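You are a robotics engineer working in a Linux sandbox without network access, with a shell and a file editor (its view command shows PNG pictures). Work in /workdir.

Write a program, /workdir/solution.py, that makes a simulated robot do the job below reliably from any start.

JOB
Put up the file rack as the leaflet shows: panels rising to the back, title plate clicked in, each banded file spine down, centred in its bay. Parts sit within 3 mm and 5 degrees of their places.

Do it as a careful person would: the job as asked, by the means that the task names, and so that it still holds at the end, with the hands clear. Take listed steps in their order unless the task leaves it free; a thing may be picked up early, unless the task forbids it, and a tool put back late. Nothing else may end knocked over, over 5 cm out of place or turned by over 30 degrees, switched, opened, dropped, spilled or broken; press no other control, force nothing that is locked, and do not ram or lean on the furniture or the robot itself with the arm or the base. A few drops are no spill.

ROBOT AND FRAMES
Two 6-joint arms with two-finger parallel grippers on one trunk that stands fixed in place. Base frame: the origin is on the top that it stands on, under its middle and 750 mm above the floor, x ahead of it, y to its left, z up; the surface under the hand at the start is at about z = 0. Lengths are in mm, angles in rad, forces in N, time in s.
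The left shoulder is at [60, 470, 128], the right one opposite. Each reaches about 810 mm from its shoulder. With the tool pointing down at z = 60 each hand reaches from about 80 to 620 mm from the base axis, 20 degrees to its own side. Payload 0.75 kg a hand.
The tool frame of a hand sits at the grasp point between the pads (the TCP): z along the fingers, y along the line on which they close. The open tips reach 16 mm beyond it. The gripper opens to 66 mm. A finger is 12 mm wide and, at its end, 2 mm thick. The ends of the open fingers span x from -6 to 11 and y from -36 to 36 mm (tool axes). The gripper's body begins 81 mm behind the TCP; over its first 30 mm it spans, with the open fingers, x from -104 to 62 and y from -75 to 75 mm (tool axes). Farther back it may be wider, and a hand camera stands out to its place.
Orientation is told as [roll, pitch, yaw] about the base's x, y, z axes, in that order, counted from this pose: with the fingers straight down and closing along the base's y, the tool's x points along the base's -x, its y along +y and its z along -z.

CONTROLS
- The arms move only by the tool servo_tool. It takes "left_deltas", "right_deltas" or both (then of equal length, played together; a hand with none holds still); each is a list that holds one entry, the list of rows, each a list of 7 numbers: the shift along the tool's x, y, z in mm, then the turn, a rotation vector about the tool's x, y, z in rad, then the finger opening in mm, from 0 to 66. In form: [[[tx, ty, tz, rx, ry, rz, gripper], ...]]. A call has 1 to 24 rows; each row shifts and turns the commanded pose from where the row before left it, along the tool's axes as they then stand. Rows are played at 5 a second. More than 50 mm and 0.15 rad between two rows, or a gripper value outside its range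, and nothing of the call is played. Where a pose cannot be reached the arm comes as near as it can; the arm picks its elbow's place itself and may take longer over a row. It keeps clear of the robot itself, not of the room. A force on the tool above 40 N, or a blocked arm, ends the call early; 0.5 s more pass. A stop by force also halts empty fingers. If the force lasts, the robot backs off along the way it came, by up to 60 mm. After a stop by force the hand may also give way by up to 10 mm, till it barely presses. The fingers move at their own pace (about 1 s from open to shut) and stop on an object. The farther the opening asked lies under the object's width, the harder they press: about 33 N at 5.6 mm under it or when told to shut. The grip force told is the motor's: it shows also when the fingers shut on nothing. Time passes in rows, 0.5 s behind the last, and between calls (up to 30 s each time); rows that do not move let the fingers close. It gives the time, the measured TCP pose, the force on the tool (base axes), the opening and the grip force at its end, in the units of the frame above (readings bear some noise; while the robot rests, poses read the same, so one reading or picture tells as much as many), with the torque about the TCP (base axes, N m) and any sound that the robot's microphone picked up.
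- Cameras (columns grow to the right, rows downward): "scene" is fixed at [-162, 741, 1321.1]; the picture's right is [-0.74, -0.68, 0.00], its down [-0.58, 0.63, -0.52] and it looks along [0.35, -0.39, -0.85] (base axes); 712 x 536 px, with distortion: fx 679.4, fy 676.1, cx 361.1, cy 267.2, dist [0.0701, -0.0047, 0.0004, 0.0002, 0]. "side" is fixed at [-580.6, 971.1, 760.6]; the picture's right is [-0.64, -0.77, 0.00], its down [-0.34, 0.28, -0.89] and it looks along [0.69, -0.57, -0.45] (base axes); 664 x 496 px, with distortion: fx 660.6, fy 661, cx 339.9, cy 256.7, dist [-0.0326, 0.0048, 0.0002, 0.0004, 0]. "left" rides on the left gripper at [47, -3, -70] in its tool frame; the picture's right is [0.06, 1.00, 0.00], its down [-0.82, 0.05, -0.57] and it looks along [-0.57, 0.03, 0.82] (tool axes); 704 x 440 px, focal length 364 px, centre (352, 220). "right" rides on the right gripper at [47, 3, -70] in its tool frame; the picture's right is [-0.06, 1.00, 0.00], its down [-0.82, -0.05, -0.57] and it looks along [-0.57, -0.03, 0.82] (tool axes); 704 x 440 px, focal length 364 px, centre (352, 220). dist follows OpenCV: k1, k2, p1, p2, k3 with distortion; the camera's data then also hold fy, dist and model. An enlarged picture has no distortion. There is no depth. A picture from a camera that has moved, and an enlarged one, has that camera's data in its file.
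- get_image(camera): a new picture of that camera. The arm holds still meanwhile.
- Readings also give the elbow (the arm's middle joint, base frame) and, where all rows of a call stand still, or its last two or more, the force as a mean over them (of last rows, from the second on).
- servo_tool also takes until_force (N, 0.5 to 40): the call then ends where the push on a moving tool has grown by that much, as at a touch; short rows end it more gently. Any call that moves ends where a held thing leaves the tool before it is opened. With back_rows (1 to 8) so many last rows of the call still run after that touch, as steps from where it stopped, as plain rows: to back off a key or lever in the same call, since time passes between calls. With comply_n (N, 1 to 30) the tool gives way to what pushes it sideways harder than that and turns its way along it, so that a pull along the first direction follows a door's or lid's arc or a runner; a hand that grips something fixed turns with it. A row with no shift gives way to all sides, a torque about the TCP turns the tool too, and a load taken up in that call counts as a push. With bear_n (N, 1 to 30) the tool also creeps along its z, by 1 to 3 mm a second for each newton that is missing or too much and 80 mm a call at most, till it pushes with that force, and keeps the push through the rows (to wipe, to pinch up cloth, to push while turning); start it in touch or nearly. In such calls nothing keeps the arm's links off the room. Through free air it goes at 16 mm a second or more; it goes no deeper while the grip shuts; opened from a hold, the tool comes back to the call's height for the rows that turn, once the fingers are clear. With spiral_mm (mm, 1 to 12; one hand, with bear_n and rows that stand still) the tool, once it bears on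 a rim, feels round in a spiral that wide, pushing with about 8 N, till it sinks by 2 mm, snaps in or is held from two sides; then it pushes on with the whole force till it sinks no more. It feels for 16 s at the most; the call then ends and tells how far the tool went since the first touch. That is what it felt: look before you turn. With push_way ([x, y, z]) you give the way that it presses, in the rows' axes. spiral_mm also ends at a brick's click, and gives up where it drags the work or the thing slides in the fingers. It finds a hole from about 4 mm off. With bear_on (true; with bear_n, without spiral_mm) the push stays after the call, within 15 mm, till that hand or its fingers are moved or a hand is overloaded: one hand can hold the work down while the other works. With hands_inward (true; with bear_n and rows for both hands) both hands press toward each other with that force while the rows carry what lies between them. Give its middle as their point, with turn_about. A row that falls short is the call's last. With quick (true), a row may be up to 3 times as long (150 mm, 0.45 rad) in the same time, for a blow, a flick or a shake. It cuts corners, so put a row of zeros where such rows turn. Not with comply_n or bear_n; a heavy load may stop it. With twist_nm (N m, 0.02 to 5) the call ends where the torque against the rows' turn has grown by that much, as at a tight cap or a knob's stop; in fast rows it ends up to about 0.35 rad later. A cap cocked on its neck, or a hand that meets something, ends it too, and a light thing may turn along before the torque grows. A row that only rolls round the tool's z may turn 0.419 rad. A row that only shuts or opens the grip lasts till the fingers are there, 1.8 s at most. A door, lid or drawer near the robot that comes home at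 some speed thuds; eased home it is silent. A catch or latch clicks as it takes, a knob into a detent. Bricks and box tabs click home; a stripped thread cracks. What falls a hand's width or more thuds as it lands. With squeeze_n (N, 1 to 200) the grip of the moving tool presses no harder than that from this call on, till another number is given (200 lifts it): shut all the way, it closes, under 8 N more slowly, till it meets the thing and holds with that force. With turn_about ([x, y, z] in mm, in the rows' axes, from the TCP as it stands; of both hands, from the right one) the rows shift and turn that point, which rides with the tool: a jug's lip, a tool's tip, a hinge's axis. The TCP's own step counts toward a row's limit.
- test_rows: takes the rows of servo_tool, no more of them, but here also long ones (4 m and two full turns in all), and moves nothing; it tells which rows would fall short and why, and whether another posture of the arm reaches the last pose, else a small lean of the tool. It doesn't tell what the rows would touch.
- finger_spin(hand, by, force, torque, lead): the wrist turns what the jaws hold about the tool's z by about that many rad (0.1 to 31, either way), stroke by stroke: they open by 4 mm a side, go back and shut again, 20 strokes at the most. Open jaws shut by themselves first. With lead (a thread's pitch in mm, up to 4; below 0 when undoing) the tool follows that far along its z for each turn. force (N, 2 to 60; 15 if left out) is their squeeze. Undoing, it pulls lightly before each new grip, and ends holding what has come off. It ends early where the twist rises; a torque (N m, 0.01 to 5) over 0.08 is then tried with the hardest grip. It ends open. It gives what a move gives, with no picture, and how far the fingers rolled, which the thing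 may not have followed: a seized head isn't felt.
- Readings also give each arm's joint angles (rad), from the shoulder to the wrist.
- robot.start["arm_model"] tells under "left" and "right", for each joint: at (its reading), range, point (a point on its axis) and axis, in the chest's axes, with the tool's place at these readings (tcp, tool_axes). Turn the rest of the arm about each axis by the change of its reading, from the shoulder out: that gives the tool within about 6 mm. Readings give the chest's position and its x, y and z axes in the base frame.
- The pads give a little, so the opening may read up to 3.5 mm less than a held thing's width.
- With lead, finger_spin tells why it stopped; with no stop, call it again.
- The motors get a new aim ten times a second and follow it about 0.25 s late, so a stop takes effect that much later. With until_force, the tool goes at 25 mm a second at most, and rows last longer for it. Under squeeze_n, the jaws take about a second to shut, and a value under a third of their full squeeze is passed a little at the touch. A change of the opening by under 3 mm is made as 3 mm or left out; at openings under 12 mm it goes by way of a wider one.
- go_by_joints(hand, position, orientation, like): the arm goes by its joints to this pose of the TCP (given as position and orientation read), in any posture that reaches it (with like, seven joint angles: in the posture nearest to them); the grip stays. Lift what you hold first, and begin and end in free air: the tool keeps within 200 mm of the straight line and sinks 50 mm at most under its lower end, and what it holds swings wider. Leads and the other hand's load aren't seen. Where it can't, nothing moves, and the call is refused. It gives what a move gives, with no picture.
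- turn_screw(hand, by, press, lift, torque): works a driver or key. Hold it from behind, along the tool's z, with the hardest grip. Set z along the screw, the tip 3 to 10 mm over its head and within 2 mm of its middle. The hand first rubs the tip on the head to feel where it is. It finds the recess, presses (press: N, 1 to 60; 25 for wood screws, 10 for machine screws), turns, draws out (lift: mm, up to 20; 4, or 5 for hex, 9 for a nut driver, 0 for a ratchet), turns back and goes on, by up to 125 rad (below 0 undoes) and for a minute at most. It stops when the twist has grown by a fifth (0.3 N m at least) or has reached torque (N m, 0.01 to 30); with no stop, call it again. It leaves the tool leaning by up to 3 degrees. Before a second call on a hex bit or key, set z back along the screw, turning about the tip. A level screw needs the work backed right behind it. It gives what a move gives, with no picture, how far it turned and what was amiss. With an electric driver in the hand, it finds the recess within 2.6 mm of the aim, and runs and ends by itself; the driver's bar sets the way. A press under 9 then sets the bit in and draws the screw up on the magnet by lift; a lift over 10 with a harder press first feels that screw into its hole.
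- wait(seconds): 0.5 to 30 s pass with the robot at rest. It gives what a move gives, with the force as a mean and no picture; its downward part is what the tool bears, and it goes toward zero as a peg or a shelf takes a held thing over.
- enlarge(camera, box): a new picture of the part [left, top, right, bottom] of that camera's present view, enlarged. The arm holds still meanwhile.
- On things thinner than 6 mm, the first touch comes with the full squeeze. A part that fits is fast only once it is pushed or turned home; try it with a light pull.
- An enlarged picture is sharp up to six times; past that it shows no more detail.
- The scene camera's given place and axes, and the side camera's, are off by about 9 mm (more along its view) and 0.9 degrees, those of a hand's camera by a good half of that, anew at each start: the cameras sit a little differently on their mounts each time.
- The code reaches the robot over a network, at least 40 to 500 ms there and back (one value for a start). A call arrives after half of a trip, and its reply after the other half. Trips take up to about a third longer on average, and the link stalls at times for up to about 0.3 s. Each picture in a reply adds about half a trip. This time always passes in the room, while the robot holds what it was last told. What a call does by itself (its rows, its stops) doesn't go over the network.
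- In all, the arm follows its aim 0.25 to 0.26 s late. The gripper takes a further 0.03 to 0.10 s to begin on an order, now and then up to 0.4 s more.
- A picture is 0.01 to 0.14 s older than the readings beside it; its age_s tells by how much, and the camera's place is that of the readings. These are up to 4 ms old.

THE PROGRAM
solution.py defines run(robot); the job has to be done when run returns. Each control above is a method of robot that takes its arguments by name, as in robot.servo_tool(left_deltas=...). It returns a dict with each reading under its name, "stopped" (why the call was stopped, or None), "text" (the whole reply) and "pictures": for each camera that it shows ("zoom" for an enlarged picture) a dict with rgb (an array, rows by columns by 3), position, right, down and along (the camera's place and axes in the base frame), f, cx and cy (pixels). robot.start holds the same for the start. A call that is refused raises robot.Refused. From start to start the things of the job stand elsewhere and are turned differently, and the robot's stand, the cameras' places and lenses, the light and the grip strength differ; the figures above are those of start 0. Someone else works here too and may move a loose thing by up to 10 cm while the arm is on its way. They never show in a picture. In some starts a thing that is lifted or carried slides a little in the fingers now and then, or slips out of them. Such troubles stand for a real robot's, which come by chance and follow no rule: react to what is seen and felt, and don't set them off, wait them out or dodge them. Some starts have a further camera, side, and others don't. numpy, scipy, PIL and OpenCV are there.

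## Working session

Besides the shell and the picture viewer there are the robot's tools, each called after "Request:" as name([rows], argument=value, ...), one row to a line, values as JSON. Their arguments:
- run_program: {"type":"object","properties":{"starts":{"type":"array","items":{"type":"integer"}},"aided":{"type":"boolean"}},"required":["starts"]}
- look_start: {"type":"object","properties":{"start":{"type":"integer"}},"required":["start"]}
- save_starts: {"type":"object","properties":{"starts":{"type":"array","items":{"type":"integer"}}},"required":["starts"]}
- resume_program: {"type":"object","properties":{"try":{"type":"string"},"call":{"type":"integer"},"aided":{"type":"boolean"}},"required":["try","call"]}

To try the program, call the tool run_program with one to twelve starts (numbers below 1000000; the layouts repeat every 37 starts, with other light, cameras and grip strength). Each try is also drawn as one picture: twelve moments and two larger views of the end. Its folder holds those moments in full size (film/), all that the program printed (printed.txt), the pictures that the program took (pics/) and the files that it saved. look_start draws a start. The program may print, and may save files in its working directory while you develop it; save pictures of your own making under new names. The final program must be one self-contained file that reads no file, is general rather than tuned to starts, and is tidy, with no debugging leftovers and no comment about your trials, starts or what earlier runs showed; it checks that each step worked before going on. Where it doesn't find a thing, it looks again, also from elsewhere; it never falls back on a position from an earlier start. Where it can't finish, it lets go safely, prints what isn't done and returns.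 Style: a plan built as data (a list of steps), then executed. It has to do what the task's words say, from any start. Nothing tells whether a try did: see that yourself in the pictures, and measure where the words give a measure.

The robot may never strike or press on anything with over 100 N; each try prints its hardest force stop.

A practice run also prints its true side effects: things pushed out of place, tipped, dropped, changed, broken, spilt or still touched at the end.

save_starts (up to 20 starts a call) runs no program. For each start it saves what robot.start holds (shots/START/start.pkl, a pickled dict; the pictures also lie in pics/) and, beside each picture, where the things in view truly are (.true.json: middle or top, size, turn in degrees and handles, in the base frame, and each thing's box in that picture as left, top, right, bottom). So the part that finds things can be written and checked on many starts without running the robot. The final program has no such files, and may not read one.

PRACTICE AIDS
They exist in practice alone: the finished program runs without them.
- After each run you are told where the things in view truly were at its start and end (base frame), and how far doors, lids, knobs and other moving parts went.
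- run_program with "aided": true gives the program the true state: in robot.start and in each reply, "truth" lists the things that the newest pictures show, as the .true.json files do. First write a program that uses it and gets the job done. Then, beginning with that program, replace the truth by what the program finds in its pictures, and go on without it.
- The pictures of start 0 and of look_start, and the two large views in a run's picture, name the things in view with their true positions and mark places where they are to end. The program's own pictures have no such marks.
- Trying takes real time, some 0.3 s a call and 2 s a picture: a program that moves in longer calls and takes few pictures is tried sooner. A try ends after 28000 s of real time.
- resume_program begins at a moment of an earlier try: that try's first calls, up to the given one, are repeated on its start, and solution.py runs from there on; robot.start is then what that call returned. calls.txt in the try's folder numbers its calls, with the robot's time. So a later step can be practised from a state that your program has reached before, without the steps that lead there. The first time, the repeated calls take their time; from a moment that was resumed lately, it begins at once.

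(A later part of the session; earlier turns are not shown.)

```bash
cd /workdir && sed -n 1,420p src/h_job.py
```

```text
# ---------------------------------------------------------------- the job

# Where the right camera watches from: its place and its aim, counted from the base, and its yaw in degrees.
POSTS = {"panel": [((-210, -130, 340), (30, 0, 60), 20), ((20, -250, 370), (40, 0, 80), 80)],
         "title": [((-240, -150, 220), (-104, 0, 35), 45)],
         "file": [((-250, -110, 330), (-50, -110, 95), 0), ((-250, -110, 330), (-30, 110, 85), 40)]}
STANDING = np.array([4, 4, 0.1, 0.4 * DEG, 0.02 * DEG, 1 * DEG])
PANEL_GRIPS = ((0, -10), (0, -20), (-20, -20), (-35, -20), (-35, -30))
LEAN = 2.6 * DEG
# How far the middles of the tallest panels may seem to be aside; the lower ones cannot lean as far.
LEAN_LIMITS = (1.8, 1.8, 2.2)
WIGGLE = (1, 2, 3, 4, 2, 0, -1, -2, -3, -4, -2, 0)


class Job(Survey):
    """The steps of putting up the rack. The left hand sets the parts in while the right one watches."""

    # How far beyond the middle of a bay the left hand has learnt to aim, along and across it.
    lead = np.zeros(2)

    # ---- measuring

    def fault(self, part):
        """How far the middle of a part is from its place: shift and turn in the axes of that place."""
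        middle = shift(z=part.height / 2)
        return to_vector(inv(self.base.pose @ part.home @ middle) @ part.pose @ middle)

    def foot(self, part):
        """Where the left end of a plate's foot is, counted from its place."""
        end = np.array([-min(part.length / 2, 60), 0, 0])
        return apply(inv(self.base.pose @ part.home) @ part.pose, end) - end

    def sits(self, plate):
        fault = self.fault(plate)
        return abs(fault[[0, 2]]).max() < 3.5 and abs(fault[1]) < 7.5 and norm(fault[3:]) < 5 * DEG

    def seat(self, part):
        """Take it that a part rests in its place on the base, as nearly where it was seen as it can."""
        fault = self.fault(part)
        lean = shift(z=10) @ turn("x", LEAN * np.clip(np.round(fault[3] / LEAN), -1, 1)) @ shift(z=-10)
        foot = (inv(self.base.pose @ part.home) @ part.pose)[:2, 3]
        part.support = self.base
        part.local = part.home @ (flat_pose(*foot, fault[5]) if part.kind == "file" else lean)

    def measure_rack(self, views, freedoms):
        """Measure the base with all that has been put on it, and these further things."""
        riders = [part for part in self.riders(self.base) if part not in freedoms]
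        settled = [part.local for part in riders]
        shares = self.measure(views, {self.base: ON_DESK, **dict.fromkeys(riders, SETTLED), **freedoms})
        for part, local in zip(riders, settled):
            part.local = local
        return shares

    def take_post(self, kind):
        """Bring the right camera to where it sees a part go in, and see where the base stands now."""
        eye, target, yaw = POSTS[kind][0]
        for _ in range(3):
            before = self.base.pose
            view = self.look(self.right, apply(before, eye), apply(before, target), yaw * DEG)
            shares = self.measure_rack([view], {})
            NOTE('post', self, self.base, shares, [view] if shares[self.base] < 0.75 else [])  # DEV
            if shares[self.base] > 0.75:
                return
            self.locate([view], self.base, on_desk(before), (112, 112, 32 * DEG), (8, 8, 4 * DEG))
            shares = self.measure_rack([view], {})
            NOTE('POST', self, self.base, shares, [view])  # DEV
            if shares[self.base] < 0.5:
                self.base.pose, eye = before, np.add(eye, (-20, 40, 50))
            elif way_length(before, self.base.pose) < 15:
                return
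        raise Trouble("the base is not to be seen")

    def views_of(self, part):
        """Close pictures from each of the right camera's posts: of the base, and of a plate or a file's corner."""
        views = []
        for eye, target, yaw in POSTS[part.kind][::-1]:
            self.turn_to(self.right, apply(self.base.pose, eye), apply(self.base.pose, target), yaw * DEG)
            end = apply(part.pose, corners(np.sign(target[1]) * np.array([70, 200]), [0], (-30, 150)))
            views += [self.shoot(self.right, end if part.kind == "file" else part.corners),
                      self.shoot(self.right, self.base.corners)]
        return views

    def watch(self, part, spans, freedom):
        """Measure a part that is at or over its place against the base. Gives how far off it was thought to be."""
        views = self.views_of(part)
        rack = [self.base, *(rider for rider in self.riders(self.base) if rider is not part)]
        self.align(views, rack)
        self.measure(views, {**dict.fromkeys(rack, np.zeros(6)), self.base: ON_DESK})
        before = part.pose
        self.follow_up(views, part, spans, freedom)
        shares = self.measure_rack(views, {part: freedom})
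        NOTE('watch', self, part, shares, views)  # DEV
        if shares[part] < (0.66 if part.kind == "file" else 0.75) or shares[self.base] < 0.7:
            part.pose = before
            raise Trouble(f"the {part.name} or the base is not where it should be")
        return way_length(before, part.pose)

    def watch_load(self):
        """Measure how the left hand's load sits in the fingers, where it may have slid."""
        arm, part = self.left, self.left.load
        arm.take(part, centred(arm.in_hand))
        try:
            return self.watch(part, (24, 24, 4 * (part is not self.title), 0, 16 * DEG, 0), IN_HAND)
        finally:
            arm.in_hand = inv(arm.pose) @ part.pose

    def check_plate(self, plate):
        """See that a plate sits in its slot. Gives what is left of its fault."""
        plate.support, plate.local = self.base, plate.home
        self.watch(plate, (0, 0, 0, plate.height / 20, 0, 0), SETTLED + [1.5, 0, 3, 0, 1 * DEG, 0])
        if not self.sits(plate):
            raise Trouble(f"the {plate.name} does not sit in its slot")
        fault = self.fault(plate)
        self.seat(plate)
        return fault

    # ---- looking again

    def seek_at_home(self, part, _):
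        part.support = part.local = None
        self.take_post(part.kind)
        part.pose = self.base.pose @ part.home @ shift(z=0 if part.kind == "file" else 8)
        spans = (32, 0, 8, 0, 0, 3 * DEG) if part.kind == "file" else (16, 12, 0, part.height / 15, 12 * DEG, 0)
        self.watch(part, spans, IN_HAND)
        part.rest_on(self.base)

    def seek_on_desk(self, file, attempt):
        file.support, file.local = None, self.spot()
        views = [self.look(self.left, apply(file.pose, (x, y + 20 * attempt, 430)), apply(file.pose, (0, 0, 200)),
                           -90 * DEG) for x, y in ((260, -60), (200, -160))]
        self.locate(views, file, on_desk(file.pose), (120, 120, 30 * DEG), (6, 12, 3 * DEG))
        shares = self.measure(views, {file: STANDING})
        NOTE('desk', self, file, shares, views)  # DEV
        if shares[file] < 0.7:
            raise Trouble(f"the {file.name} does not stand before the rack")

    def seek(self, part, attempt):
        """Look for a part that no hand holds at each place where it may stand, the nearest one first."""
        places = {self.seek_at_home: self.base.pose @ part.home, self.find_part: part.source.pose @ part.stored}
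        if part.kind == "file":
            places[self.seek_on_desk] = self.spot()
        last, support = part.pose, part.support
        self.rest(self.left)
        for look in [*sorted(places, key=lambda look: dist(places[look][:2, 3], last[:2, 3])), self.find_source]:
            with suppress(Trouble):
                return look(part, attempt - 1)
        part.support = support
        part.pose = last
        raise Trouble(f"the {part.name} is not to be found")

    # ---- handling

    def reach_for(self, arm, part, grip, opening):
        """Put the open fingers round a part, with the tool at `grip` in the part's frame."""
        arm.grip(opening)
        self.travel(arm, part.pose @ shift(z=45) @ grip)
        view = self.shoot(arm)
        if part.kind != "file" and part.support is self.base:
            shares = self.measure_rack([view], {})
            NOTE('over', self, self.base, shares, [view])  # DEV
        else:
            self.locate([view], part, on_desk(part.pose), (12, 0, 3 * DEG), (2, 2, 1 * DEG))
            row = [file for file in self.riders(self.stand) if len(self.visible(view, file)) > 40]
            shares = self.measure([view], dict.fromkeys([part, *row], IN_SLOT * [1, 1, 1, 0.3, 1, 1]))
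            NOTE('hover %s' % np.array(list(shares.values())), self, part, shares, [view])  # DEV
            if shares[part] < 0.7 or (part.support is self.stand and min(shares.values()) < 0.3):
                raise Trouble(f"the {part.name} is not where it was")
        arm.go(part.pose @ shift(z=27) @ grip, pace=15, within=1.2)
        arm.go(part.pose @ grip, pace=15, within=1.2)

    def grasp(self, arm, part, grip, opening):
        self.reach_for(arm, part, grip, opening)
        arm.grip(0)
        if not -2.5 < arm.gap - part.thickness < 1.5:
            self.release(arm, opening)
            raise Trouble(f"the {part.name} is not between the fingers")
        part.rest_on(None)
        arm.take(part, centred(inv(arm.pose) @ part.pose))

    def holding(self, arm, pose):
        """The tool pose at which the arm's load has this pose."""
        return pose @ inv(arm.in_hand)

    def lift(self, arm, height, pace):
        arm.go(shift(z=height) @ arm.pose, pace=pace)

    def release(self, arm, *openings):
        arm.take(None, None)
        for opening in openings:
            arm.grip(opening)
        arm.go(shift(z=50) @ arm.pose, pace=15)

    def over_home(self, part, height, along=0.0, tilt=0.0, aside=0.0):
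        """The left tool's pose with the part over its place, tilted about the left end of its foot."""
        end = shift(-min(part.length / 2, 60))
        return self.holding(self.left, self.base.pose @ part.home @ shift(along, aside, height)
                            @ end @ turn("y", -tilt * DEG) @ inv(end))

    def enter_slot(self, plate):
        """Put one corner of the held plate's foot into its slot, then the rest of the foot."""
        arm, rim = self.left, BASE_TOP - plate.home[2, 3]
        for _ in range(3):
            for height in (28, 16, 16):
                arm.go(self.over_home(plate, rim + height, 4, 4), pace=12)
                if self.watch_load() < 8:
                    break
            arm.go(self.over_home(plate, rim + 3, 4, 4), pace=10, within=0.6)
            c0 = self.foot(plate)  # DEV
            arm.go(self.over_home(plate, rim - 5, 4, 4), pace=8, free=False)
            c1 = self.foot(plate)  # DEV
            if self.foot(plate)[2] > rim - 2.5:
                arm.feel([self.over_home(plate, rim - 5, 4, 4, aside) for aside in WIGGLE])
            print('    enter', c0, c1, self.foot(plate))  # DEV
            if self.foot(plate)[2] < rim - 2.5:
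                arm.go(*(self.over_home(plate, rim - depth, along, tilt)
                         for depth, along, tilt in ((5, -4, 4), (6, -4, 2), (9, -3, 0))), pace=5, free=False)
                print('    level', self.foot(plate))  # DEV
                if self.foot(plate)[2] < rim - 6.5 and abs(self.foot(plate)[1]) < 5:
                    return
        raise Trouble(f"the {plate.name} does not find its slot")

    def press_home(self, tool_at, deepest):
        """Press ever harder, the left tool going to `tool_at(depth)`, until a click is heard."""
        for depth in range(4, deepest + 1, 4):
            if not self.left.clicked:
                self.left.go(tool_at(depth), pace=8, free=False)
                print('    press', depth, self.left.pose[2, 3].round(1), self.left.force)  # DEV
        self.left.go(self.left.pose, free=False)

    # ---- the base

    def base_goal(self):
        """Where the base is to stand: as it was found, or as far left of that as its files need at the stand."""
        ends = apply(inv(self.stand.pose) @ self.first_place, [(x, -180, 0) for x in (-50, 90)])
        return shift(y=np.clip(132 - ends[:, 1].min(), 0, 42)) @ self.first_place

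    def base_grip(self, way):
        """A free arm that reaches the bar between the base's middle slots all the way, and its grip."""
        for pitch, (arm, side) in product((0, -20, -35), ((self.left, 1), (self.right, -1))):
            grip = tool_pose((0, 20 * side, BASE_TOP + 9), -90 * DEG * side, pitch * DEG)
            if not arm.load and all(arm.reaches(shift(*part * way, 35) @ self.base.pose @ grip, 0.15)
                                    for part in (0, 1)):
                return arm, grip
        return None, None

    def make_room(self, attempt):
        """Slide the base to where it is to stand, if it is not there and can still be held by its middle."""
        if attempt:
            self.take_post("panel")
        way, slack = (self.base_goal() - self.base.pose)[:2, 3], (8, 12, 20, np.inf)[attempt]
        arm, grip = self.base_grip(way)
        if (way[1] < slack and norm(way) < slack + 15) or len(self.riders(self.base)) > 1 or not arm:
            return
        self.rest(self.other(arm))
        arm.grip(38)
        self.travel(arm, shift(z=35) @ self.base.pose @ grip)
        view = self.shoot(arm)
        shares = self.measure_rack([view], {})
        NOTE('room', self, self.base, shares, [view])  # DEV
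        if shares[self.base] < 0.7:
            self.rest(arm)
            raise Trouble("the base is not where it was")
        goal = self.base.pose @ grip
        arm.go(shift(z=11) @ goal, pace=10, within=0.7)
        arm.go(shift(z=-2) @ goal, pace=6, free=False)
        print('    room', way, (arm.pose - goal)[:3, 3])  # DEV
        if (arm.pose - goal)[2, 3] > 3:
            arm.feel([shift(x, 0, -2) @ goal for x in WIGGLE])
        arm.grip(0)
        start, held = arm.pose, 28 < arm.gap < 36
        if held:
            arm.go(shift(*way) @ start, pace=10, free=False)
            arm.go(shift(*2 * way - (arm.pose - start)[:2, 3]) @ start, pace=10, free=False)
            print('    room', arm.gap, (arm.pose - start)[:3, 3])  # DEV
            self.base.pose = shift(*(arm.pose - start)[:2, 3]) @ self.base.pose
            arm.go(arm.pose, free=False)
        self.release(arm, 38)
        self.rest(arm)
        self.take_post("panel")
        if not held or dist(self.base_goal()[:2, 3], self.base.pose[:2, 3]) > 12:
            raise Trouble("the base has not come along")

    # ---- the plates

    def plate_grip(self, plate):
        """The grip nearest to the middle of a plate's top with which the left arm reaches well to its place."""
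        if plate is self.title:
            return tool_pose((0, 0, plate.height + 3))
        grips = [tool_pose((x, 0, plate.height - 7), 0, pitch * DEG) for x, pitch in PANEL_GRIPS]
        over = self.base.pose @ plate.home @ shift(20, 0, 60)
        return next((grip for grip in grips if self.left.reaches(over @ grip, 0.25)), grips[-1])

    def put_plate(self, plate, attempt):
        """Take a panel or the title plate from where it stands and set it into its slot."""
        arm = self.left
        if attempt and not arm.load:
            self.seek(plate, attempt)
            if self.sits(plate):
                return self.check_plate(plate)
        if not arm.load:
            in_holder = plate.support is self.holder
            self.grasp(arm, plate, self.plate_grip(plate), 24 if plate is self.title else 34)
            self.lift(arm, 25, 10)
            if in_holder and plate is not self.title:
                self.lift(arm, 140, 30)
        if attempt:
            self.make_room(attempt)
        self.take_post(plate.kind)
        hover = self.over_home(plate, 55)
        if arm.miss(hover) > 60:
            self.travel(arm, hover, [[shift(-30, 100, 110) @ hover, shift(-10, 30, 60) @ hover]] * (plate.height > 50))
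        self.enter_slot(plate)
        if plate is self.title:
            arm.clicked = False
            self.press_home(lambda depth: self.over_home(plate, -depth), 12)
            self.release(arm, 16)
        else:
            arm.go(self.over_home(plate, -3), pace=8, free=False)
            print('    in', self.foot(plate))  # DEV
            self.release(arm, 10, 24)
        self.check_plate(plate)

    def click_title(self, _):
        """If the title plate has not clicked in yet, press it home with the shut fingertips."""
        arm, title = self.left, self.title
        if arm.clicked:
            return
        self.take_post("title")
        self.check_plate(title)
        top = tool_pose(apply(title.pose, (0, 0, title.height + 16)), yaw_of(self.base.pose) - 45 * DEG)
        arm.grip(0)
        self.travel(arm, shift(z=25) @ top)
        arm.go(shift(z=3) @ top, pace=10, within=0.6)
        self.press_home(lambda depth: shift(z=-depth) @ top, 24)
        self.release(arm)
        if self.check_plate(title)[2] > 1.2 and not arm.clicked:
            raise Trouble("the title plate does not click in")

    def tap_base(self):
        """Touch a free corner of the base: a panel that only balances tips over at that."""
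        arm, top = self.left, self.base.pose @ tool_pose((-95, 100, BASE_TOP + 16), -90 * DEG, -20 * DEG)
        self.travel(arm, shift(z=25) @ top)
        arm.go(shift(z=9) @ top, pace=10, within=1.5)
        for height in range(6, -9, -2):
            arm.go(shift(z=height) @ top, pace=6, free=False)
            if (arm.pose - top)[2, 3] > height + 2:
                break
        print('    tap', (self.left.pose - top)[:3, 3], self.left.force)  # DEV
        self.release(arm)

    def stand_up(self, panel):
        """Pinch the top of a panel in its slot, bring it upright under the right camera's eye, and let go."""
        arm, halfway = self.left, inv(panel.local) @ panel.home @ shift(0, self.fault(panel)[1], 5)
        self.reach_for(arm, panel, halfway @ self.plate_grip(panel), 26)
        arm.grip(0)
        for _ in range(4):
            lean = self.check_plate(panel)[3] * panel.height
            if abs(lean) < 1.2:
                break
            arm.go(shift(*lean * panel.pose[:3, 1]) @ arm.pose, pace=6, free=False)
        self.release(arm, 10, 22)

    def straighten(self, _):
        """Stand up again those panels that lean so far in their slots that their middles are out of place."""
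        self.take_post("panel")
        for _ in range(4):
            self.tap_base()
            self.travel(self.left, self.base.pose @ tool_pose((20, 200, 300), -90 * DEG, -20 * DEG))
            leaning = [panel for panel, limit in zip(self.panels, LEAN_LIMITS) if abs(self.check_plate(panel)[1]) > limit]
            if not leaning:
                return
            for panel in leaning:
                self.stand_up(panel)
        raise Trouble("a panel keeps leaning")

    # ---- the files

    def spot(self):
        """The free place on the desk, before the rack, where a file changes hands."""
        x = np.clip(self.base.corners[:, 0].min() - 45, 80, 112)
        return flat_pose(x, self.base.pose[1, 3] / 2 + 20, 90 * DEG)

    def fetch_file(self, file, attempt):
        """With the right hand, stand a file on the free desk before the rack, turned as it will go in."""
        arm, spot = self.right, self.spot()
        self.rest(self.left)
        if attempt and not arm.load:
            self.seek(file, attempt)
            if file.support is not self.stand:
                return self.rest(arm)
        if not arm.load:
            self.grasp(arm, file, tool_pose((0, 0, file.height - 6), 0, -35 * DEG), 33)
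            lifted = [self.holding(arm, file.pose @ shift(x, 0, z)) for x, z in ((-5, 15), (-40, 60))]
            arm.go(lifted[0], pace=10)
            arm.go(lifted[1], pace=20)
        start = self.stand.pose @ file.stored
        y, between = apply(start, (-200, 0, 0))[1], (apply(start, (-200, 0, 0))[1] + spot[1, 3]) / 2
        high = [start @ shift(-70, 0, 170), start @ shift(-100, 0, 275),
                flat_pose(200, y, yaw_of(start) / 2 + 45 * DEG) @ shift(z=280),
                flat_pose(115, between, 90 * DEG) @ shift(z=200)]
        low = [start @ shift(-170, 0, 65), flat_pose(70, y - 30, 30 * DEG) @ shift(z=70),
               flat_pose(95, between, 65 * DEG) @ shift(z=70)]
        ways = [high, low] if way_length(file.pose, start) < 150 else []
        self.travel(arm, self.holding(arm, spot @ shift(z=30)),
                    [[self.holding(arm, pose) for pose in way] for way in ways], 30)
        arm.go(self.holding(arm, spot @ shift(z=10)), pace=12, within=1.5)
        arm.go(self.holding(arm, spot @ shift(z=-6)), pace=8, free=False)
        print('    stand', fv(to_vector(inv(spot) @ file.pose)))  # DEV
        file.pose = flat_pose(*file.pose[:2, 3], yaw_of(file.pose))
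        self.release(arm, 23, 36)
        self.rest(arm)

    def hurdle(self, file):
        """The height of the taller panel beside a file's bay."""
        return max(panel.height for panel in self.panels if abs(panel.home[0, 3] - file.home[0, 3]) < 30)

    def file_grip(self, file):
        """The most upright grip with which the left arm gets a file over the panels: it keeps clear of the next."""
```

```bash
cd /workdir && sed -n 420,560p src/h_job.py && cat src/x_dev.py
```

```text
        """The most upright grip with which the left arm gets a file over the panels: it keeps clear of the next."""
        grips = [tool_pose((0, 0, file.height - 6), np.pi, pitch * DEG) for pitch in (-20, -27, -35)]
        overs = [self.base.pose @ file.home @ shift(along, 0, self.hurdle(file) + 15) for along in (0, 80, 160)]
        return next((grip for grip in grips if any(self.left.reaches(over @ grip, 0.1) for over in overs)), grips[-1])

    def put_file(self, file, attempt):
        """With the left hand, take a file from the desk and stand it in the middle of its bay."""
        arm, height = self.left, self.hurdle(file)
        if attempt and not arm.load:
            self.seek(file, attempt)
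        if not arm.load:
            self.grasp(arm, file, self.file_grip(file), 26 if file.support is self.base else 60)
            self.lift(arm, 20, 10)
        if abs(self.fault(file)[1]) > 12 or self.fault(file)[2] > height - 30:
            along = min(range(0, 300, 20), key=lambda along: not arm.reaches(self.over_home(file, height, along), 0.1))
            hover = self.over_home(file, height, along)
            self.travel(arm, hover, [[shift(0, along, height + 30) @ arm.pose, shift(-80, 0, 20) @ hover]], 30)
            self.take_post("file")
            arm.go(self.over_home(file, height - 10, along), pace=10, within=1.5)
            arm.go(self.over_home(file, height - 60, along), self.over_home(file, 40, 20), pace=18)
        else:
            self.take_post("file")
        if self.watch_load() > 8:
            arm.go(self.over_home(file, 20), pace=12)
            self.watch_load()
        for tolerance in np.arange(1, 2.1, 0.2):
            arm.go(self.over_home(file, 5, self.lead[0], 0, self.lead[1]), pace=8, within=0.6)
            arm.go(self.over_home(file, -4, self.lead[0], 0, self.lead[1]), pace=6, free=False)
            print('    down', fv(self.fault(file)), self.lead)  # DEV
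            miss = self.off_centre(file)
            self.lead = self.lead - 0.3 * np.clip(miss, -2, 2)
            if norm(miss) < tolerance:
                break
        self.release(arm, 23)
        if norm(self.off_centre(file)) > 2.1 + 0.2 * attempt:
            raise Trouble(f"the {file.name} does not stand in the middle of its bay")

    def off_centre(self, file):
        """Measure how far a file that stands in its bay is from the middle of it, along and across."""
        self.seat(file)
        self.watch(file, (8, 0, 8, 0, 0, 3 * DEG), STANDING)
        self.seat(file)
        return (inv(file.home) @ file.local)[:2, 3]

    def check_files(self, attempt):
        """See from their left ends that all the files still stand upright."""
        views = [self.look(self.left, apply(self.base.pose, (x, 330, 400 + 15 * attempt)),
                           apply(self.base.pose, (x, 130, 205)), -90 * DEG) for x in (-20, 60)]
        self.align(views, [self.base, *self.riders(self.base)])
        for file in self.files:
            self.follow_up(views, file, (0, 0, 0, 28, 0, 0), STANDING)
            NOTE('last %s' % fv(self.fault(file)), self, file, {}, views if file is self.files[0] else [])  # DEV
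        if leaning := [file.name for file in self.files if abs(self.fault(file)[3]) > 3 * DEG]:
            raise Trouble(f"the {leaning[0]} leans in its bay")

    # ---- ending, and getting out of trouble

    def clear_hands(self, _):
        self.rest(self.left)
        self.rest(self.right)

    def recover(self):
        """See what each hand still holds, and draw it up a little if it is close to something."""
        for arm in (self.left, self.right):
            with suppress(Trouble):
                arm.grip(arm.opening)
            if arm.load and abs(arm.gap - arm.load.thickness) > 3:
                arm.take(None, None)
            with suppress(Trouble):
                if not arm.load and arm.opening < 12:
                    arm.grip(min(arm.gap + 12, 66))
                if self.room(arm, [arm.angles + arm.offset])[0] < 15:
                    arm.go(shift(z=40) @ arm.pose, pace=15, free=False)
            if arm.load:
                arm.load.rest_on(None)

    def give_up(self):
        """Put down what the hands hold, where it came from if there is a way there, and clear them."""
        for arm in (self.left, self.right):
            if part := arm.load:
                with suppress(Trouble):
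                    place = (self.spot() if arm is self.left and part.kind == "file"
                             else part.source.pose @ part.stored)
                    self.travel(arm, self.holding(arm, shift(z=55) @ place), pace=20)
                with suppress(Trouble):
                    arm.go(shift(z=-part.pose[2, 3]) @ arm.pose, pace=6, free=False, until_force=12)
                with suppress(Trouble):
                    self.release(arm, part.thickness + 12)
            with suppress(Trouble):
                self.rest(arm)


# What is to be done, the action (it takes the attempt's number), and whether the later steps depend on it.
Step = namedtuple("Step", "name action vital", defaults=[True])


def make_plan(job):
    """The steps in the leaflet's order."""
    plan = [Step("find the base", job.get_bearings), Step("find the files", job.find_files),
            Step("find the panels", job.find_panels), Step("find the title plate", partial(job.find_part, job.title)),
            Step("mark off the rest of the desk", job.fence)]
    for plate in [*job.panels, job.title]:
        plan += [Step("make room for the files", job.make_room)] * (plate in job.panels[:2])
        plan += [Step(f"put in the {plate.name}", partial(job.put_plate, plate))]
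    plan += [Step("click the title plate in", job.click_title),
             Step("straighten the panels", job.straighten, vital=False)]
    for file in job.files:
        plan += [Step(f"fetch the {file.name}", partial(job.fetch_file, file)),
                 Step(f"put in the {file.name}", partial(job.put_file, file))]
    return plan + [Step("see the files upright", job.check_files, vital=False), Step("clear the hands", job.clear_hands)]


def carry_out(job, step, attempts=4):
    for attempt in range(attempts):
        if STEP(job, step.name, attempt): continue  # DEV
        try:
            step.action(attempt)
            return True
        except Trouble as trouble:
            print(f"Could not {step.name}: {trouble}.")
            job.recover()
    return False


def run(robot):
    robot = Rec(robot)  # DEV
    job = Job(robot)
    plan, undone = make_plan(job), []
    plan = RESUMED(job, plan)  # DEV
    for k, step in enumerate(plan):
        if carry_out(job, step):
            continue
        if step.vital:
            undone += plan[k:]
            job.give_up()
            break
        undone.append(step)
    print("Not done: " + "; ".join(step.name for step in undone) if undone else "The rack is put up.")

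# ---- development helpers
import pickle,time
np.set_printoptions(precision=2,suppress=True,linewidth=200)
class Rec:
    def __init__(s,robot): s._r=robot; s.start=STATE['start'] if STATE else robot.start; s.Refused=robot.Refused; s.log=[]; s.truth={}; s._t(robot.start); s.n=STATE["n"] if STATE else 0
    def _t(s,r):
        for t in r.get('truth',[]): s.truth[t['name']]=t
    def __getattr__(s,name):
        def f(**k):
            r=getattr(s._r,name)(**k); s._t(r); s.n+=1
            s.log.append(dict(n=s.n,name=name,args=k,r={a:b for a,b in r.items() if a!='pictures'}))
            ex=[l for l in r['text'].split('\n') if not l.startswith(('left_','right_','time','chest','left joints','right joints','taken','stops so far','head pan')) and 'f, cx' not in l]
            if ex and name!='test_rows': print('   #%d'%s.n,ex)
            return r
        return f
    def save(s): pickle.dump(s.log,open('log.pkl','wb'))
    def tr(s,*names):
        for n,t in s.truth.items():
            if any(n.startswith(x) for x in names): print('   TRUE',n,t['centre'],t.get('yaw'),t.get('tilt'),t.get('foot_top_z'))
    def T(s,name):
        t=[t for n,t in s.truth.items() if n.startswith(name)][0]; return flat_pose(*t['centre'][:2],(t['yaw']+90)*DEG)
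def fmt(T):
    return '%s %s'%(T[:3,3].round(1),np.degrees(Rotation.from_matrix(T[:3,:3]@DOWN[:3,:3]).as_euler('xyz')).round(1))
def fv(v): return '%s %s'%(np.round(v[:3],2),np.degrees(v[3:]).round(2))
DRIVES=[]
KEEP=[]
TN={'170':'tallest rack','150':'tall rack','130':'medium rack','110':'low rack','90 ':'lowest rack','tit':'title','bas':'slotted'}
def true_of(rb,part):
    key=TN.get(part.name[:3],part.name.split()[0]+' banded'); return [t for n,t in rb.truth.items() if n.startswith(key)][0]
def NOTE(tag,J,part,shares,views):
    rb=J.robot; s='  %s %s'%(tag,part.name[:6])
    if shares: s+=' sh %.2f/%.2f'%(shares.get(J.base,0),shares.get(part,0))
    if getattr(rb,'truth',0):
        t=true_of(rb,part); c=apply(part.pose,(0,0,part.height/2)); b=np.array(true_of(rb,J.base)['centre'])*[1,1,0]
        if part is J.base: s+=' err %s'%((c-b)[:2].round(1))
        else: s+=' err %s'%((c-J.base.pose[:3,3])-(t['centre']-b)).round(1)+' t%d'%t['tilt']
        if part.support is J.base: s+=' lean '+''.join(str(int(true_of(rb,p)['tilt'])) for p in J.panels if p.support is J.base)
    if tag=='watch': s+=' fault '+fv(J.fault(part))
    print(s)
    KEEP.append((tag,[dict(rgb=v.rgb.astype(np.uint8),f=v.f,centre=v.centre,size=v.size,cam=v.pose,shifted=v.pose,mask=np.packbits(v.free),others=v.others and [(T,S.points) for T,S in v.others]) for v in views],part.name,{**{t.name:t.pose for t in J.things},**{'on '+t.name:t.support.name for t in J.things if t.support}}))

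STATE=None; STATES={}
def STEP(J,name,attempt):
    if STATE and name==STATE['name'] and attempt<STATE['attempt']: return True
    print('==',name,attempt,J.robot.n,max(J.left.reply['time'],J.right.reply['time']),round(time.process_time()))
    st={k:v for k,v in J.robot.start.items() if k!='truth'}
    st['pictures']={k:{**p,'rgb':np.shape(p['rgb'])} for k,p in st['pictures'].items()}
    STATES[J.robot.n]=pickle.dumps(dict(n=J.robot.n,name=name,attempt=attempt,start=st,truth=J.robot.truth,
        things={t.name:(t.support and t.support.name,t.local,t.stored) for t in J.things},first=J.first_place,unknown=[(T,S.points) for T,S in J.unknown],
        arms={a.side:{**{k:v for k,v in vars(a).items() if k not in('robot','load','reply')},'load':a.load and a.load.name,'reply':{'time':a.reply['time']}} for a in (J.left,J.right)}))
def RESUMED(J,plan):
    if not STATE: return plan
    by={t.name:t for t in J.things}; J.robot.truth.update(STATE['truth'])
    for n,(s,l,st) in STATE['things'].items(): by[n].support,by[n].local,by[n].stored=by.get(s),l,st
    J.first_place=STATE['first']; J.unknown=[(T,Solid(P)) for T,P in STATE['unknown']]
    for a in (J.left,J.right): vars(a).update(STATE['arms'][a.side]); a.load=by.get(a.load)
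    names=[s.name for s in plan]; plan=plan[names.index(STATE['name']):]
    if STATE.get('until'): plan=plan[:[s.name for s in plan].index(STATE['until'])]
    return plan
_run=run
def run(robot):
    import sys,traceback
    out=sys.stdout; sys.stdout=open('dev.txt','w',buffering=1)
    try: _run(robot)
    except Exception: traceback.print_exc(file=sys.stdout); print('Could not: CRASH')
    finally:
        sys.stdout=out; pickle.dump(KEEP,open('keep.pkl','wb')); pickle.dump(STATES,open('states.pkl','wb'))
        print(''.join([l[:130].rstrip()+'\n' for l in open('dev.txt') if l.startswith(('Could','The rack','Not'))][:7]))
```

```bash
cd /workdir && cat src/g_survey.py src/f_desk.py
```

```text
# ---------------------------------------------------------------- finding the things

# From the back of the rack to its front, as the leaflet shows.
HEIGHTS = (170, 150, 130, 110, 90)

# Places of the camera, counted from the base, and its yaw in degrees, for calibrating each arm.
STANDS = {"left": [((-110, 60, 390), 0), ((-130, -30, 380), 35), ((-60, 90, 390), 70), ((-190, 60, 380), -50),
                   ((-10, 170, 380), -90), ((-160, 130, 440), -20), ((-40, 30, 430), 20), ((-220, 0, 350), 0)],
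          "right": [((-190, -120, 380), -10), ((-130, -150, 390), 40), ((-20, -170, 390), 100), ((-220, -60, 380), 60),
                    ((-60, -130, 390), 20), ((-240, -90, 350), 15), ((-170, -60, 440), 35), ((-110, -90, 370), 70)]}

# For a part in the holder or the stand: the camera's place (on either side) and aim, counted from
# the middle of the part's top, and how far the part may have strayed (see `astray`).
GLANCES = {"panel": ((-155, 80, 230), (-20, 0, -40), (40, 12, 0, 16, 16 * DEG, 0)),
           "title": ((-75, 65, 230), (0, 0, 0), (20, 0, 12, 0, 0, 0)),
           "file": ((-330, 110, 150), (-130, 0, -70), (64, 0, 8, 8, 0, 0))}

# How far a thing may be from where it is thought to be, along and about its own axes.
ON_DESK = np.array([5, 5, 0, 0, 0, 1.5 * DEG])
IN_SLOT = np.array([3, 5, 1, 1.5 * DEG, 0.3 * DEG, 1 * DEG])
IN_HAND = np.array([3, 2, 3, 0.6 * DEG, 1.5 * DEG, 0.8 * DEG])
SETTLED = np.array([0.5, 0.4, 0.2, 0.6 * DEG, 0.1 * DEG, 0.2 * DEG])


class Survey(Desk):
    """The parts of the rack, their places on the base, and the search for them."""

    def __init__(self, robot):
        super().__init__(robot)
        self.panels, self.title = [make_panel(height) for height in HEIGHTS], make_title()
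        self.files = [make_file(*colour) for colour in COLOURS.items()]
        self.stand, self.holder, self.first_place = make_stand(), make_holder(), None
        self.things += [*self.panels, self.title, *self.files, self.stand, self.holder]
        for part in [*self.panels, self.title, *self.files]:
            part.support = part.source = self.stand if part.kind == "file" else self.holder
        for panel, x in zip(self.panels, SLOTS):
            panel.home = flat_pose(x, 0, -90 * DEG) @ shift(z=BASE_TOP - 20)
        self.title.home = flat_pose(TITLE_SLOT, 0, -90 * DEG) @ shift(z=BASE_TOP - 12)
        self.title.local = self.title.stored = flat_pose(-95, 0, -90 * DEG) @ shift(z=8)
        for file, x in zip(self.files, SLOTS):
            file.home = flat_pose(x - 20, 0, 90 * DEG) @ shift(z=BASE_TOP)

    def spot_base(self, attempt):
        """Roughly where the base stands, from a sweep of the left camera."""
        for y in (200, 80, -40, 320):
            near = flat_pose(320, y + 40 * attempt, 0)
            view = self.look(self.left, apply(near, (-110 - 30 * attempt, 40, 390)), near[:3, 3])
            share, seen, _ = sight_base(view, self.base, near, 88)
            if share > 0.82:
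                return flat_pose(*(view.pose @ seen)[:2, 3], 0)
        raise Trouble("the base is not to be seen")

    def get_bearings(self, attempt):
        """Find the base, and from pictures of it the errors of both arms and their cameras."""
        self.rest(self.right)
        near, sightings = self.spot_base(attempt), []
        for arm in (self.left, self.right):
            views, good = [], []
            for eye, yaw in STANDS[arm.side]:
                views.append(self.look(arm, apply(near, eye), apply(near, (0, 0, BASE_TOP)), yaw * DEG))
                share, seen, edges = sight_base(views[-1], self.base, near, 72)
                if share > 0.87 - 0.03 * attempt:
                    good.append((views[-1], seen, edges))
                if len(good) == 5:
                    break
            if len(good) < 3:
                raise Trouble(f"the {arm.side} camera does not make out the base")
            calibrate_mount(arm, views)
            sightings += good
            self.rest(arm)
        self.base.pose, shares = calibrate_joints(sightings)
        self.first_place = self.base.pose
        print('  cal', shares, self.left.offset / DEG, self.right.offset / DEG)  # DEV
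        NOTE('cal', self, self.base, {}, [])  # DEV
        if np.sort(shares)[1] < 0.7:
            raise Trouble("the pictures of the base do not agree")

    def find_files(self, attempt):
        """Find the row of files to the right of the base, and tell them apart by their colours."""
        arm, stand, files, centre = self.right, self.stand, self.files, self.base.pose @ shift(60, -320)
        stand.pose, slots = None, [shift(0, y, 8) for y in (-81, -27, 27, 81)]
        views = [self.look(arm, apply(centre, (-270, y + 30 * attempt, 440)), apply(centre, (-50, y, 220)))
                 for y in (-120, 0, 120)]
        tops = [moved(slot, edge((-172, y, 235), (172, y, 235), (0, y, 0), 0, 12)) for slot in slots for y in (-8, 8)]
        place = on_desk(centre)
        found, _ = search([(view, np.vstack(tops)) for view in views], place, (200, 90, 33 * DEG), (8, 30, 3 * DEG))
        row = place(found[:1])[0]
        views += [self.look(arm, apply(row, (-330, y, 390)), apply(row, (-130, 0, 170)), yaw_of(row))
                  for y in (110, -110)]
        stand.pose = row
        for file, slot in zip(files, slots):
            file.local = slot
        self.locate(views, stand, on_desk(row), (8, 48, 2 * DEG), (4, 8, 1 * DEG))
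        shares = self.measure(views, {stand: ON_DESK, **dict.fromkeys(files, IN_SLOT / 2)})
        seen = [(file.local, self.cover_hue(views, file)) for file in files]
        errors, seen = min((([abs(hue(file.colour) - shown) for file, (_, shown) in zip(files, order)], order)
                            for order in permutations(seen)), key=lambda choice: norm(choice[0]))
        print('  files', np.array(errors), np.array(list(shares.values())))  # DEV
        if max(errors) > 30 or min(shares[file] for file in files) < 0.5:
            stand.pose = None
            raise Trouble("the files in the stand are not to be made out")
        for file, (slot, _) in zip(files, seen):
            file.local = file.stored = slot
        for file in files: NOTE('found', self, file, {}, views if file is files[0] else [])  # DEV

    def cover_hue(self, views, file):
        """The hue of a file's covers near its top, where its neighbours tint it least."""
        points = apply(file.pose, corners(np.r_[-170:-55:8, 60:110:8], (-9.5, 9.5), (190, 205, 215, 222, 229)))
        return hue(np.vstack([view.rgb[view.index(view.project(apply(inv(view.pose), points)))]
                              [view.sees(points, self.solids())] for view in views
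                              if abs(apply(inv(file.pose), view.pose[:3, 3])[1]) > 45] + [np.ones(3)]))

    def find_panels(self, attempt):
        """Find the holder to the left of the base, and tell the panels in it apart by their heights."""
        arm, holder, panels = self.left, self.holder, self.panels
        holder.pose, centre = None, flat_pose(315, self.base.pose[1, 3] + 325, 0)
        views = [self.look(arm, apply(centre, (-125, y + 25 * attempt, 390)), apply(centre, (5, y / 2, 95)))
                 for y in (-120, -40, 40, 120)]
        slots = [shift(30, y, 5) for y in (-88, -44, 0, 44, 88)]
        ends = [moved(slot, edge((-75, y, 25), (-75, y, 65), (0, y, 0), 0, 8)) for slot in slots for y in (-3, 3)]
        place = on_desk(centre)
        found, _ = search([(view, np.vstack([holder.edges, *ends])) for view in views], place,
                          (132, 108, 21 * DEG), (6, 12, 3 * DEG))
        holder.pose, scores, poses = place(found[:1])[0], {}, {}
        for panel, (k, slot) in product(panels, enumerate(slots)):
            top, place = panel.edges[panel.edges[:, 2] > panel.height - 40], astray(holder.pose @ slot, panel.height)
            found, score = search([(view, top) for view in views], place, (0, 0, 0, 14, 0, 0), np.ones(6))
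            scores[panel, k], poses[panel, k] = score[0], place(found[:1])[0]
        order = max(permutations(range(5)), key=lambda order: sum(map(scores.get, zip(panels, order))))
        for panel, k in zip(panels, order):
            panel.pose = poses[panel, k]
        shares = self.measure(views, {holder: ON_DESK, **dict.fromkeys(panels, IN_SLOT / 2)})
        print('  panels', order, np.array(list(shares.values())))  # DEV
        for part in panels: NOTE('found', self, part, {}, views if part is panels[0] else [])  # DEV
        if min(shares.values()) < 0.6:
            raise Trouble("the panels in the holder are not to be made out")
        for panel in panels:
            panel.stored = panel.local

    def find_part(self, part, attempt):
        """Find one part near its place in the holder or the stand, looking from either side."""
        arm, yaw = self.right if part.kind == "file" else self.left, yaw_of(part.source.pose)
        (x, y, z), aim, spans = GLANCES[part.kind]
        part.support, part.local = part.source, part.stored
        top = shift(*apply(part.pose, (0, 0, part.height))) @ turn("z", yaw)
        views = [self.look(arm, apply(top, (x, side * (y - 10 * attempt), z + 25 * attempt)), apply(top, aim), yaw)
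                 for side in (-1, 1)]
        self.follow_up(views, part, spans, IN_SLOT)
        shares = self.measure(views, {part: IN_SLOT})
        NOTE('found', self, part, shares, views)  # DEV
        strange = part.colour and abs(hue(part.colour) - self.cover_hue(views, part)) > 25
        if shares[part] < 0.75 - 0.03 * attempt or strange:
            raise Trouble(f"the {part.name} is not to be seen in the {part.source.name}")

    def find_source(self, part, attempt):
        """Find a part again whose holder or stand has been moved."""
        arm, source, before = self.right if part.kind == "file" else self.left, part.source, part.source.pose
        part.support, part.local = source, part.stored
        eye, aim = ((-300, 0, 440), (-60, 0, 200)) if part.kind == "file" else ((-125, 0, 390), (5, 0, 70))
        views = [self.look(arm, apply(before, eye) + [0, y, 20 * attempt], apply(before, aim)) for y in (-90, 90)]
        self.locate(views, source, on_desk(before), (112, 112, 20 * DEG), (8, 8, 4 * DEG))
        self.measure(views, {source: ON_DESK})
        try:
            self.find_part(part, attempt)
        except Trouble:
            source.pose = before
            raise

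    def fence(self, _):
        """From now on, keep out of just those parts of the desk that have not been looked at."""
        back = self.base.pose[0, 3] + 135
        self.unknown = [(self.stand.pose, box((-200, 400), (-600, -125), (0, 140))),
                        (self.holder.pose, box((-125, 400), (140, 500), (0, 90))),
                        (np.eye(4), box((back, 900), (self.stand.pose[1, 3] + 200, 900), (0, 270)))]


# ---------------------------------------------------------------- looking and travelling

EYE_OFFSETS = np.array(sorted(product(range(-120, 121, 30), range(-240, 241, 30), range(-60, 151, 30)), key=norm))


class Desk:
    """What is known of the desk, and the ways in which the arms look at it and travel over it."""

    def __init__(self, robot):
        self.robot = robot
        self.left, self.right = Arm(robot, "left"), Arm(robot, "right")
        self.base = make_base()
        self.things = [self.base]
        self.fixed = [(np.eye(4), solid) for solid in MAST + [box((-200, 900), (-900, 900), (-50, 0))]]
        self.fixed += [(shift(*arm.shoulder), PEDESTAL) for arm in (self.left, self.right)]
        self.unknown = [(np.eye(4), box((140, 900), (-900, 900), (0, 245)))]

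    def other(self, arm):
        return self.right if arm is self.left else self.left

    def solids(self, *but):
        return [(thing.pose, solid) for thing in self.things if thing.pose is not None and thing not in but
                for solid in thing.solids]

    def room(self, arm, path, enough=30.0, but=()):
        """The free space round an arm and its load, at each step of a path."""
        upper, fore, *hand = arm.solids(path)
        load = [(hand[0][0] @ arm.in_hand, solid) for solid in arm.load.solids] if arm.load else []
        others = self.solids(arm.load, *but) + self.unknown + self.fixed + self.other(arm).solids()
        least = clearances([fore, *hand, *load], others, enough)
        return np.minimum(least, clearances(load, [upper, fore], enough)) if load else least

    def plan(self, arm, poses, freedom, seed):
        """Bend a way through the poses until it is within reach and has room; its ends stay. None if it fails."""
        about = arm.in_hand @ shift(z=arm.load.height / 2) if arm.load else np.eye(4)
        counts, back = step_counts(poses, 30), inv(about)
        ends = self.room(arm, [arm.ik(poses[0]), arm.ik(poses[-1])])
        steps = np.arange(sum(counts) + 1)
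        wanted = np.minimum(np.minimum(ends[0] + 5 * steps, ends[1] + 5 * steps[::-1]), 30)

        def bent(x):
            return [poses[0], *(T @ about @ to_pose(v * freedom) @ back for T, v in zip(poses[1:], x.reshape(-1, 6))),
                    poses[-1]]

        def faults(x):
            path = arm.route(bent(x), counts, about)
            return np.r_[x, np.maximum(wanted - self.room(arm, path), 0) / 4,
                         np.maximum([0.2, 0.1, 0.25, 0.2, 0.1, 0.2] - arm.slack(path), 0).ravel() * 25,
                         np.maximum(abs(np.diff(path, axis=0)) - 0.25, 0).ravel() * 10]

        x = np.random.default_rng(seed).normal(0, min(seed, 0.8), 6 * (len(poses) - 2))
        if faults(x).max() > 0.5:
            x = least_squares(faults, x, ftol=0.02, max_nfev=25).x
        path = arm.route(bent(x), [3 * count for count in counts], about)
        roomy = (self.room(arm, path) > np.minimum(np.repeat(wanted, 3)[1:-1] - 6, 14)).all()
        return path if roomy and arm.slack(path[3:]).min() > 0 and abs(np.diff(path, axis=0)).max() < 0.4 else None

    def travel(self, arm, goal, ways=(), pace=40.0):
        """Take the hand to a pose by the first way that works: given ones, direct ones, or by its rest pose."""
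        start, rest = arm.pose, self.rest_pose(arm)
        freedom = np.array([50, 50, 50, 10 * DEG, 2 * DEG, 15 * DEG]) if arm.load else spreads(50, 15)
        thirds = [blend(start, goal, s) for s in (1 / 3, 2 / 3)]
        ways = [*ways, thirds, [shift(z=80) @ blend(start, goal, s) for s in (0, 0.5, 1)],
                [shift(z=50) @ blend(start, rest, 0.3), rest, shift(z=50) @ blend(goal, rest, 0.3)]]
        for seed, vias in product(range(4), ways):
            path = self.plan(arm, [start, *vias, goal], freedom, seed)
            if path is not None:
                return arm.follow(path, pace)
        raise Trouble(f"the {arm.side} arm finds no free way to {np.round(goal[:3, 3])}")

    def rest_pose(self, arm):
        return tool_pose((260, 0.9 * arm.shoulder[1], 340), 0, -10 * DEG)

    def rest(self, arm):
        self.travel(arm, self.rest_pose(arm))
        if not arm.load and arm.opening < 66:
            arm.grip(66)

    def vantage(self, arm, eye, target, yaw):
        """A pose with room and within reach that looks at the target from as near to `eye` as may be."""
        target, solids = np.array(target, float), self.fixed + self.other(arm).solids()
        for offset, more in product(EYE_OFFSETS, (0, 20, -20)):
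            T = arm.gaze(eye + offset, target, yaw + more * DEG)
            if (arm.reaches(T, 0.12) and self.room(arm, [arm.ik(T)])[0] >= 25 and not any(
                    solid.hides(apply(inv(pose), [target]), apply(inv(pose), eye + offset)) for pose, solid in solids)):
                return T
        raise Trouble(f"the {arm.side} camera has no view of {np.round(target)}")

    def turn_to(self, arm, eye, target, yaw=0.0):
        goal = self.vantage(arm, eye, target, yaw)
        if arm.miss(goal) > 15:
            self.travel(arm, goal)

    def look(self, arm, eye, target, yaw=0.0):
        self.turn_to(arm, eye, target, yaw)
        return self.shoot(arm)

    def shoot(self, arm, points=None):
        """A picture from a hand's camera; with points, an enlarged one that takes them in."""
        others = self.other(arm).solids()
        if points is None:
            return View(self.robot.get_image(camera=arm.side)["pictures"][arm.side], arm, others)
        whole = self.robot.start["pictures"][arm.side]
        size = np.array(whole["rgb"].shape[1::-1])
        seen = apply(inv(arm.pose @ arm.mount), points)
        uv = np.clip(whole["f"] * seen[:, :2] / np.maximum(seen[:, 2:], 1) + size / 2, 0, size)
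        half = size / 2 * np.clip(((np.ptp(uv, axis=0) + 24) / size).max(), 1 / 5, 1)
        middle = np.clip((uv.min(0) + uv.max(0)) / 2, half, size - half)
        frame = [int(round(v)) for v in (*(middle - half), *(middle + half))]
        return View(self.robot.enlarge(camera=arm.side, box=frame)["pictures"]["zoom"], arm, others)

    def visible(self, view, thing):
        """The thing's edge samples that the view should show, but for those at the narrow gap round a plate."""
        edges = thing.clear_edges(apply(inv(thing.pose), view.pose[:3, 3]))
        points = apply(thing.pose, edges[:, :3])
        apart = [solid.distance(apply(inv(pose), points)) > 2.5 for pose, solid in self.solids(thing)
                 if thing.kind != "file"]
        return edges[np.all([view.sees(points, self.solids()), *apart], axis=0)]

    def riders(self, support):
        return [thing for thing in self.things if thing.support is support]

    def sights(self, views, things):
        """For each view that shows enough of them, the edge samples of some things in the first one's frame."""
        edges = [np.vstack([moved(inv(things[0].pose) @ thing.pose, self.visible(view, thing)) for thing in things])
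                 for view in views]
        return [sight for sight in zip(views, edges) if len(sight[1]) >= 8]

    def locate(self, views, thing, place, spans, steps):
        """Move a thing, with all that rests on it, to the best of the poses `place(rows)`."""
        if sights := self.sights(views, [thing, *self.riders(thing)]):
            thing.pose = place(search(sights, place, spans, steps)[0][:1])[0]

    def align(self, views, things):
        """Turn each camera a little, so that it shows these things where they are known to be."""
        for stand in {view.stand for view in views}:
            if sights := self.sights([view for view in views if view.stand == stand], things):
                camera = sights[0][0].pose

                def turns(rows):
                    return np.array([to_pose(np.r_[0, 0, 0, row / [350, 350, 150]]) for row in rows])

                found, _ = search(sights, lambda rows: camera @ turns(rows) @ inv(camera) @ things[0].pose,
                                  (8, 8, 2), (2, 2, 2), 20)
                for view in views:
                    view.error = view.error @ turns(-found[:1] * (view.stand == stand))[0]

    def follow_up(self, views, part, spans, freedom):
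        """Move an upright part to the best of the poses into which it may have strayed, if that fits better."""
        views = views + [view.only(part.colour) for view in views if part.colour]
        if not (sights := self.sights(views, [part])):
            return
        place, results = astray(part.pose, part.height), []
        found, _ = distinct(*search(sights, place, spans, (4, 4, 4, 4, 2 * DEG, DEG)), 2.5, 3)
        for k, pose in enumerate([part.pose, *place(found)]):
            part.pose = pose
            share = self.measure(views, {part: freedom}, play=0)[part]
            score = np.mean([view.scores(edges, part.pose[None], 0.6) for view, edges in sights])
            results.append((score + share / 2 - 0.02 * bool(k), part.pose))
        part.pose = max(results, key=lambda result: result[0])[1]

    def measure(self, views, freedoms, play=1.0):
        """Refine the poses of the cameras and of things, each as far as its freedom allows.

        Gives the share of each thing's edges that fits.
        """
        things, stands = list(freedoms), sorted({view.stand for view in views})
        pairs = [(view, thing, edges) for view in views for thing in things
                 if len(edges := self.visible(view, thing)) >= 8]
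        if not pairs:
            return dict.fromkeys(things, 0.0)
        cameras = {view: (view.pose, len(things) + stands.index(view.stand)) for view in views}

        def placed(thing, x):
            pivot = shift(z=0 if thing.support is self.base else thing.height)
            pose = placed(thing.support, x) @ thing.local if thing.support in things else thing.pose
            return pose @ pivot @ to_pose(x.reshape(-1, 6)[things.index(thing)]) @ inv(pivot)

        def poses(x):
            return [inv(cameras[view][0] @ to_pose(x.reshape(-1, 6)[cameras[view][1]])) @ placed(thing, x)
                    for view, thing, _ in pairs]

        scale = np.concatenate([*freedoms.values(), *[play * spreads(1.2, 0.3)] * len(stands)]) + 1e-6
        x, shares = fit([(view, edges) for view, _, edges in pairs], poses, scale, (6, 4, 3, 2, 1.5) if play else (6, 4, 3, 3))
        result = {}
        for thing, pose in [(thing, placed(thing, x)) for thing in things]:
            counts = np.array([len(edges) * (one is thing) for _, one, edges in pairs])
            result[thing] = shares @ counts / max(counts.sum(), 30)
            thing.pose = pose
        for arm in (self.left, self.right):
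            if arm.load in things:
                arm.in_hand = inv(arm.pose) @ arm.load.pose
        for view, (_, k) in cameras.items():
            view.error = view.error @ to_pose(x.reshape(-1, 6)[k])
        return result
```

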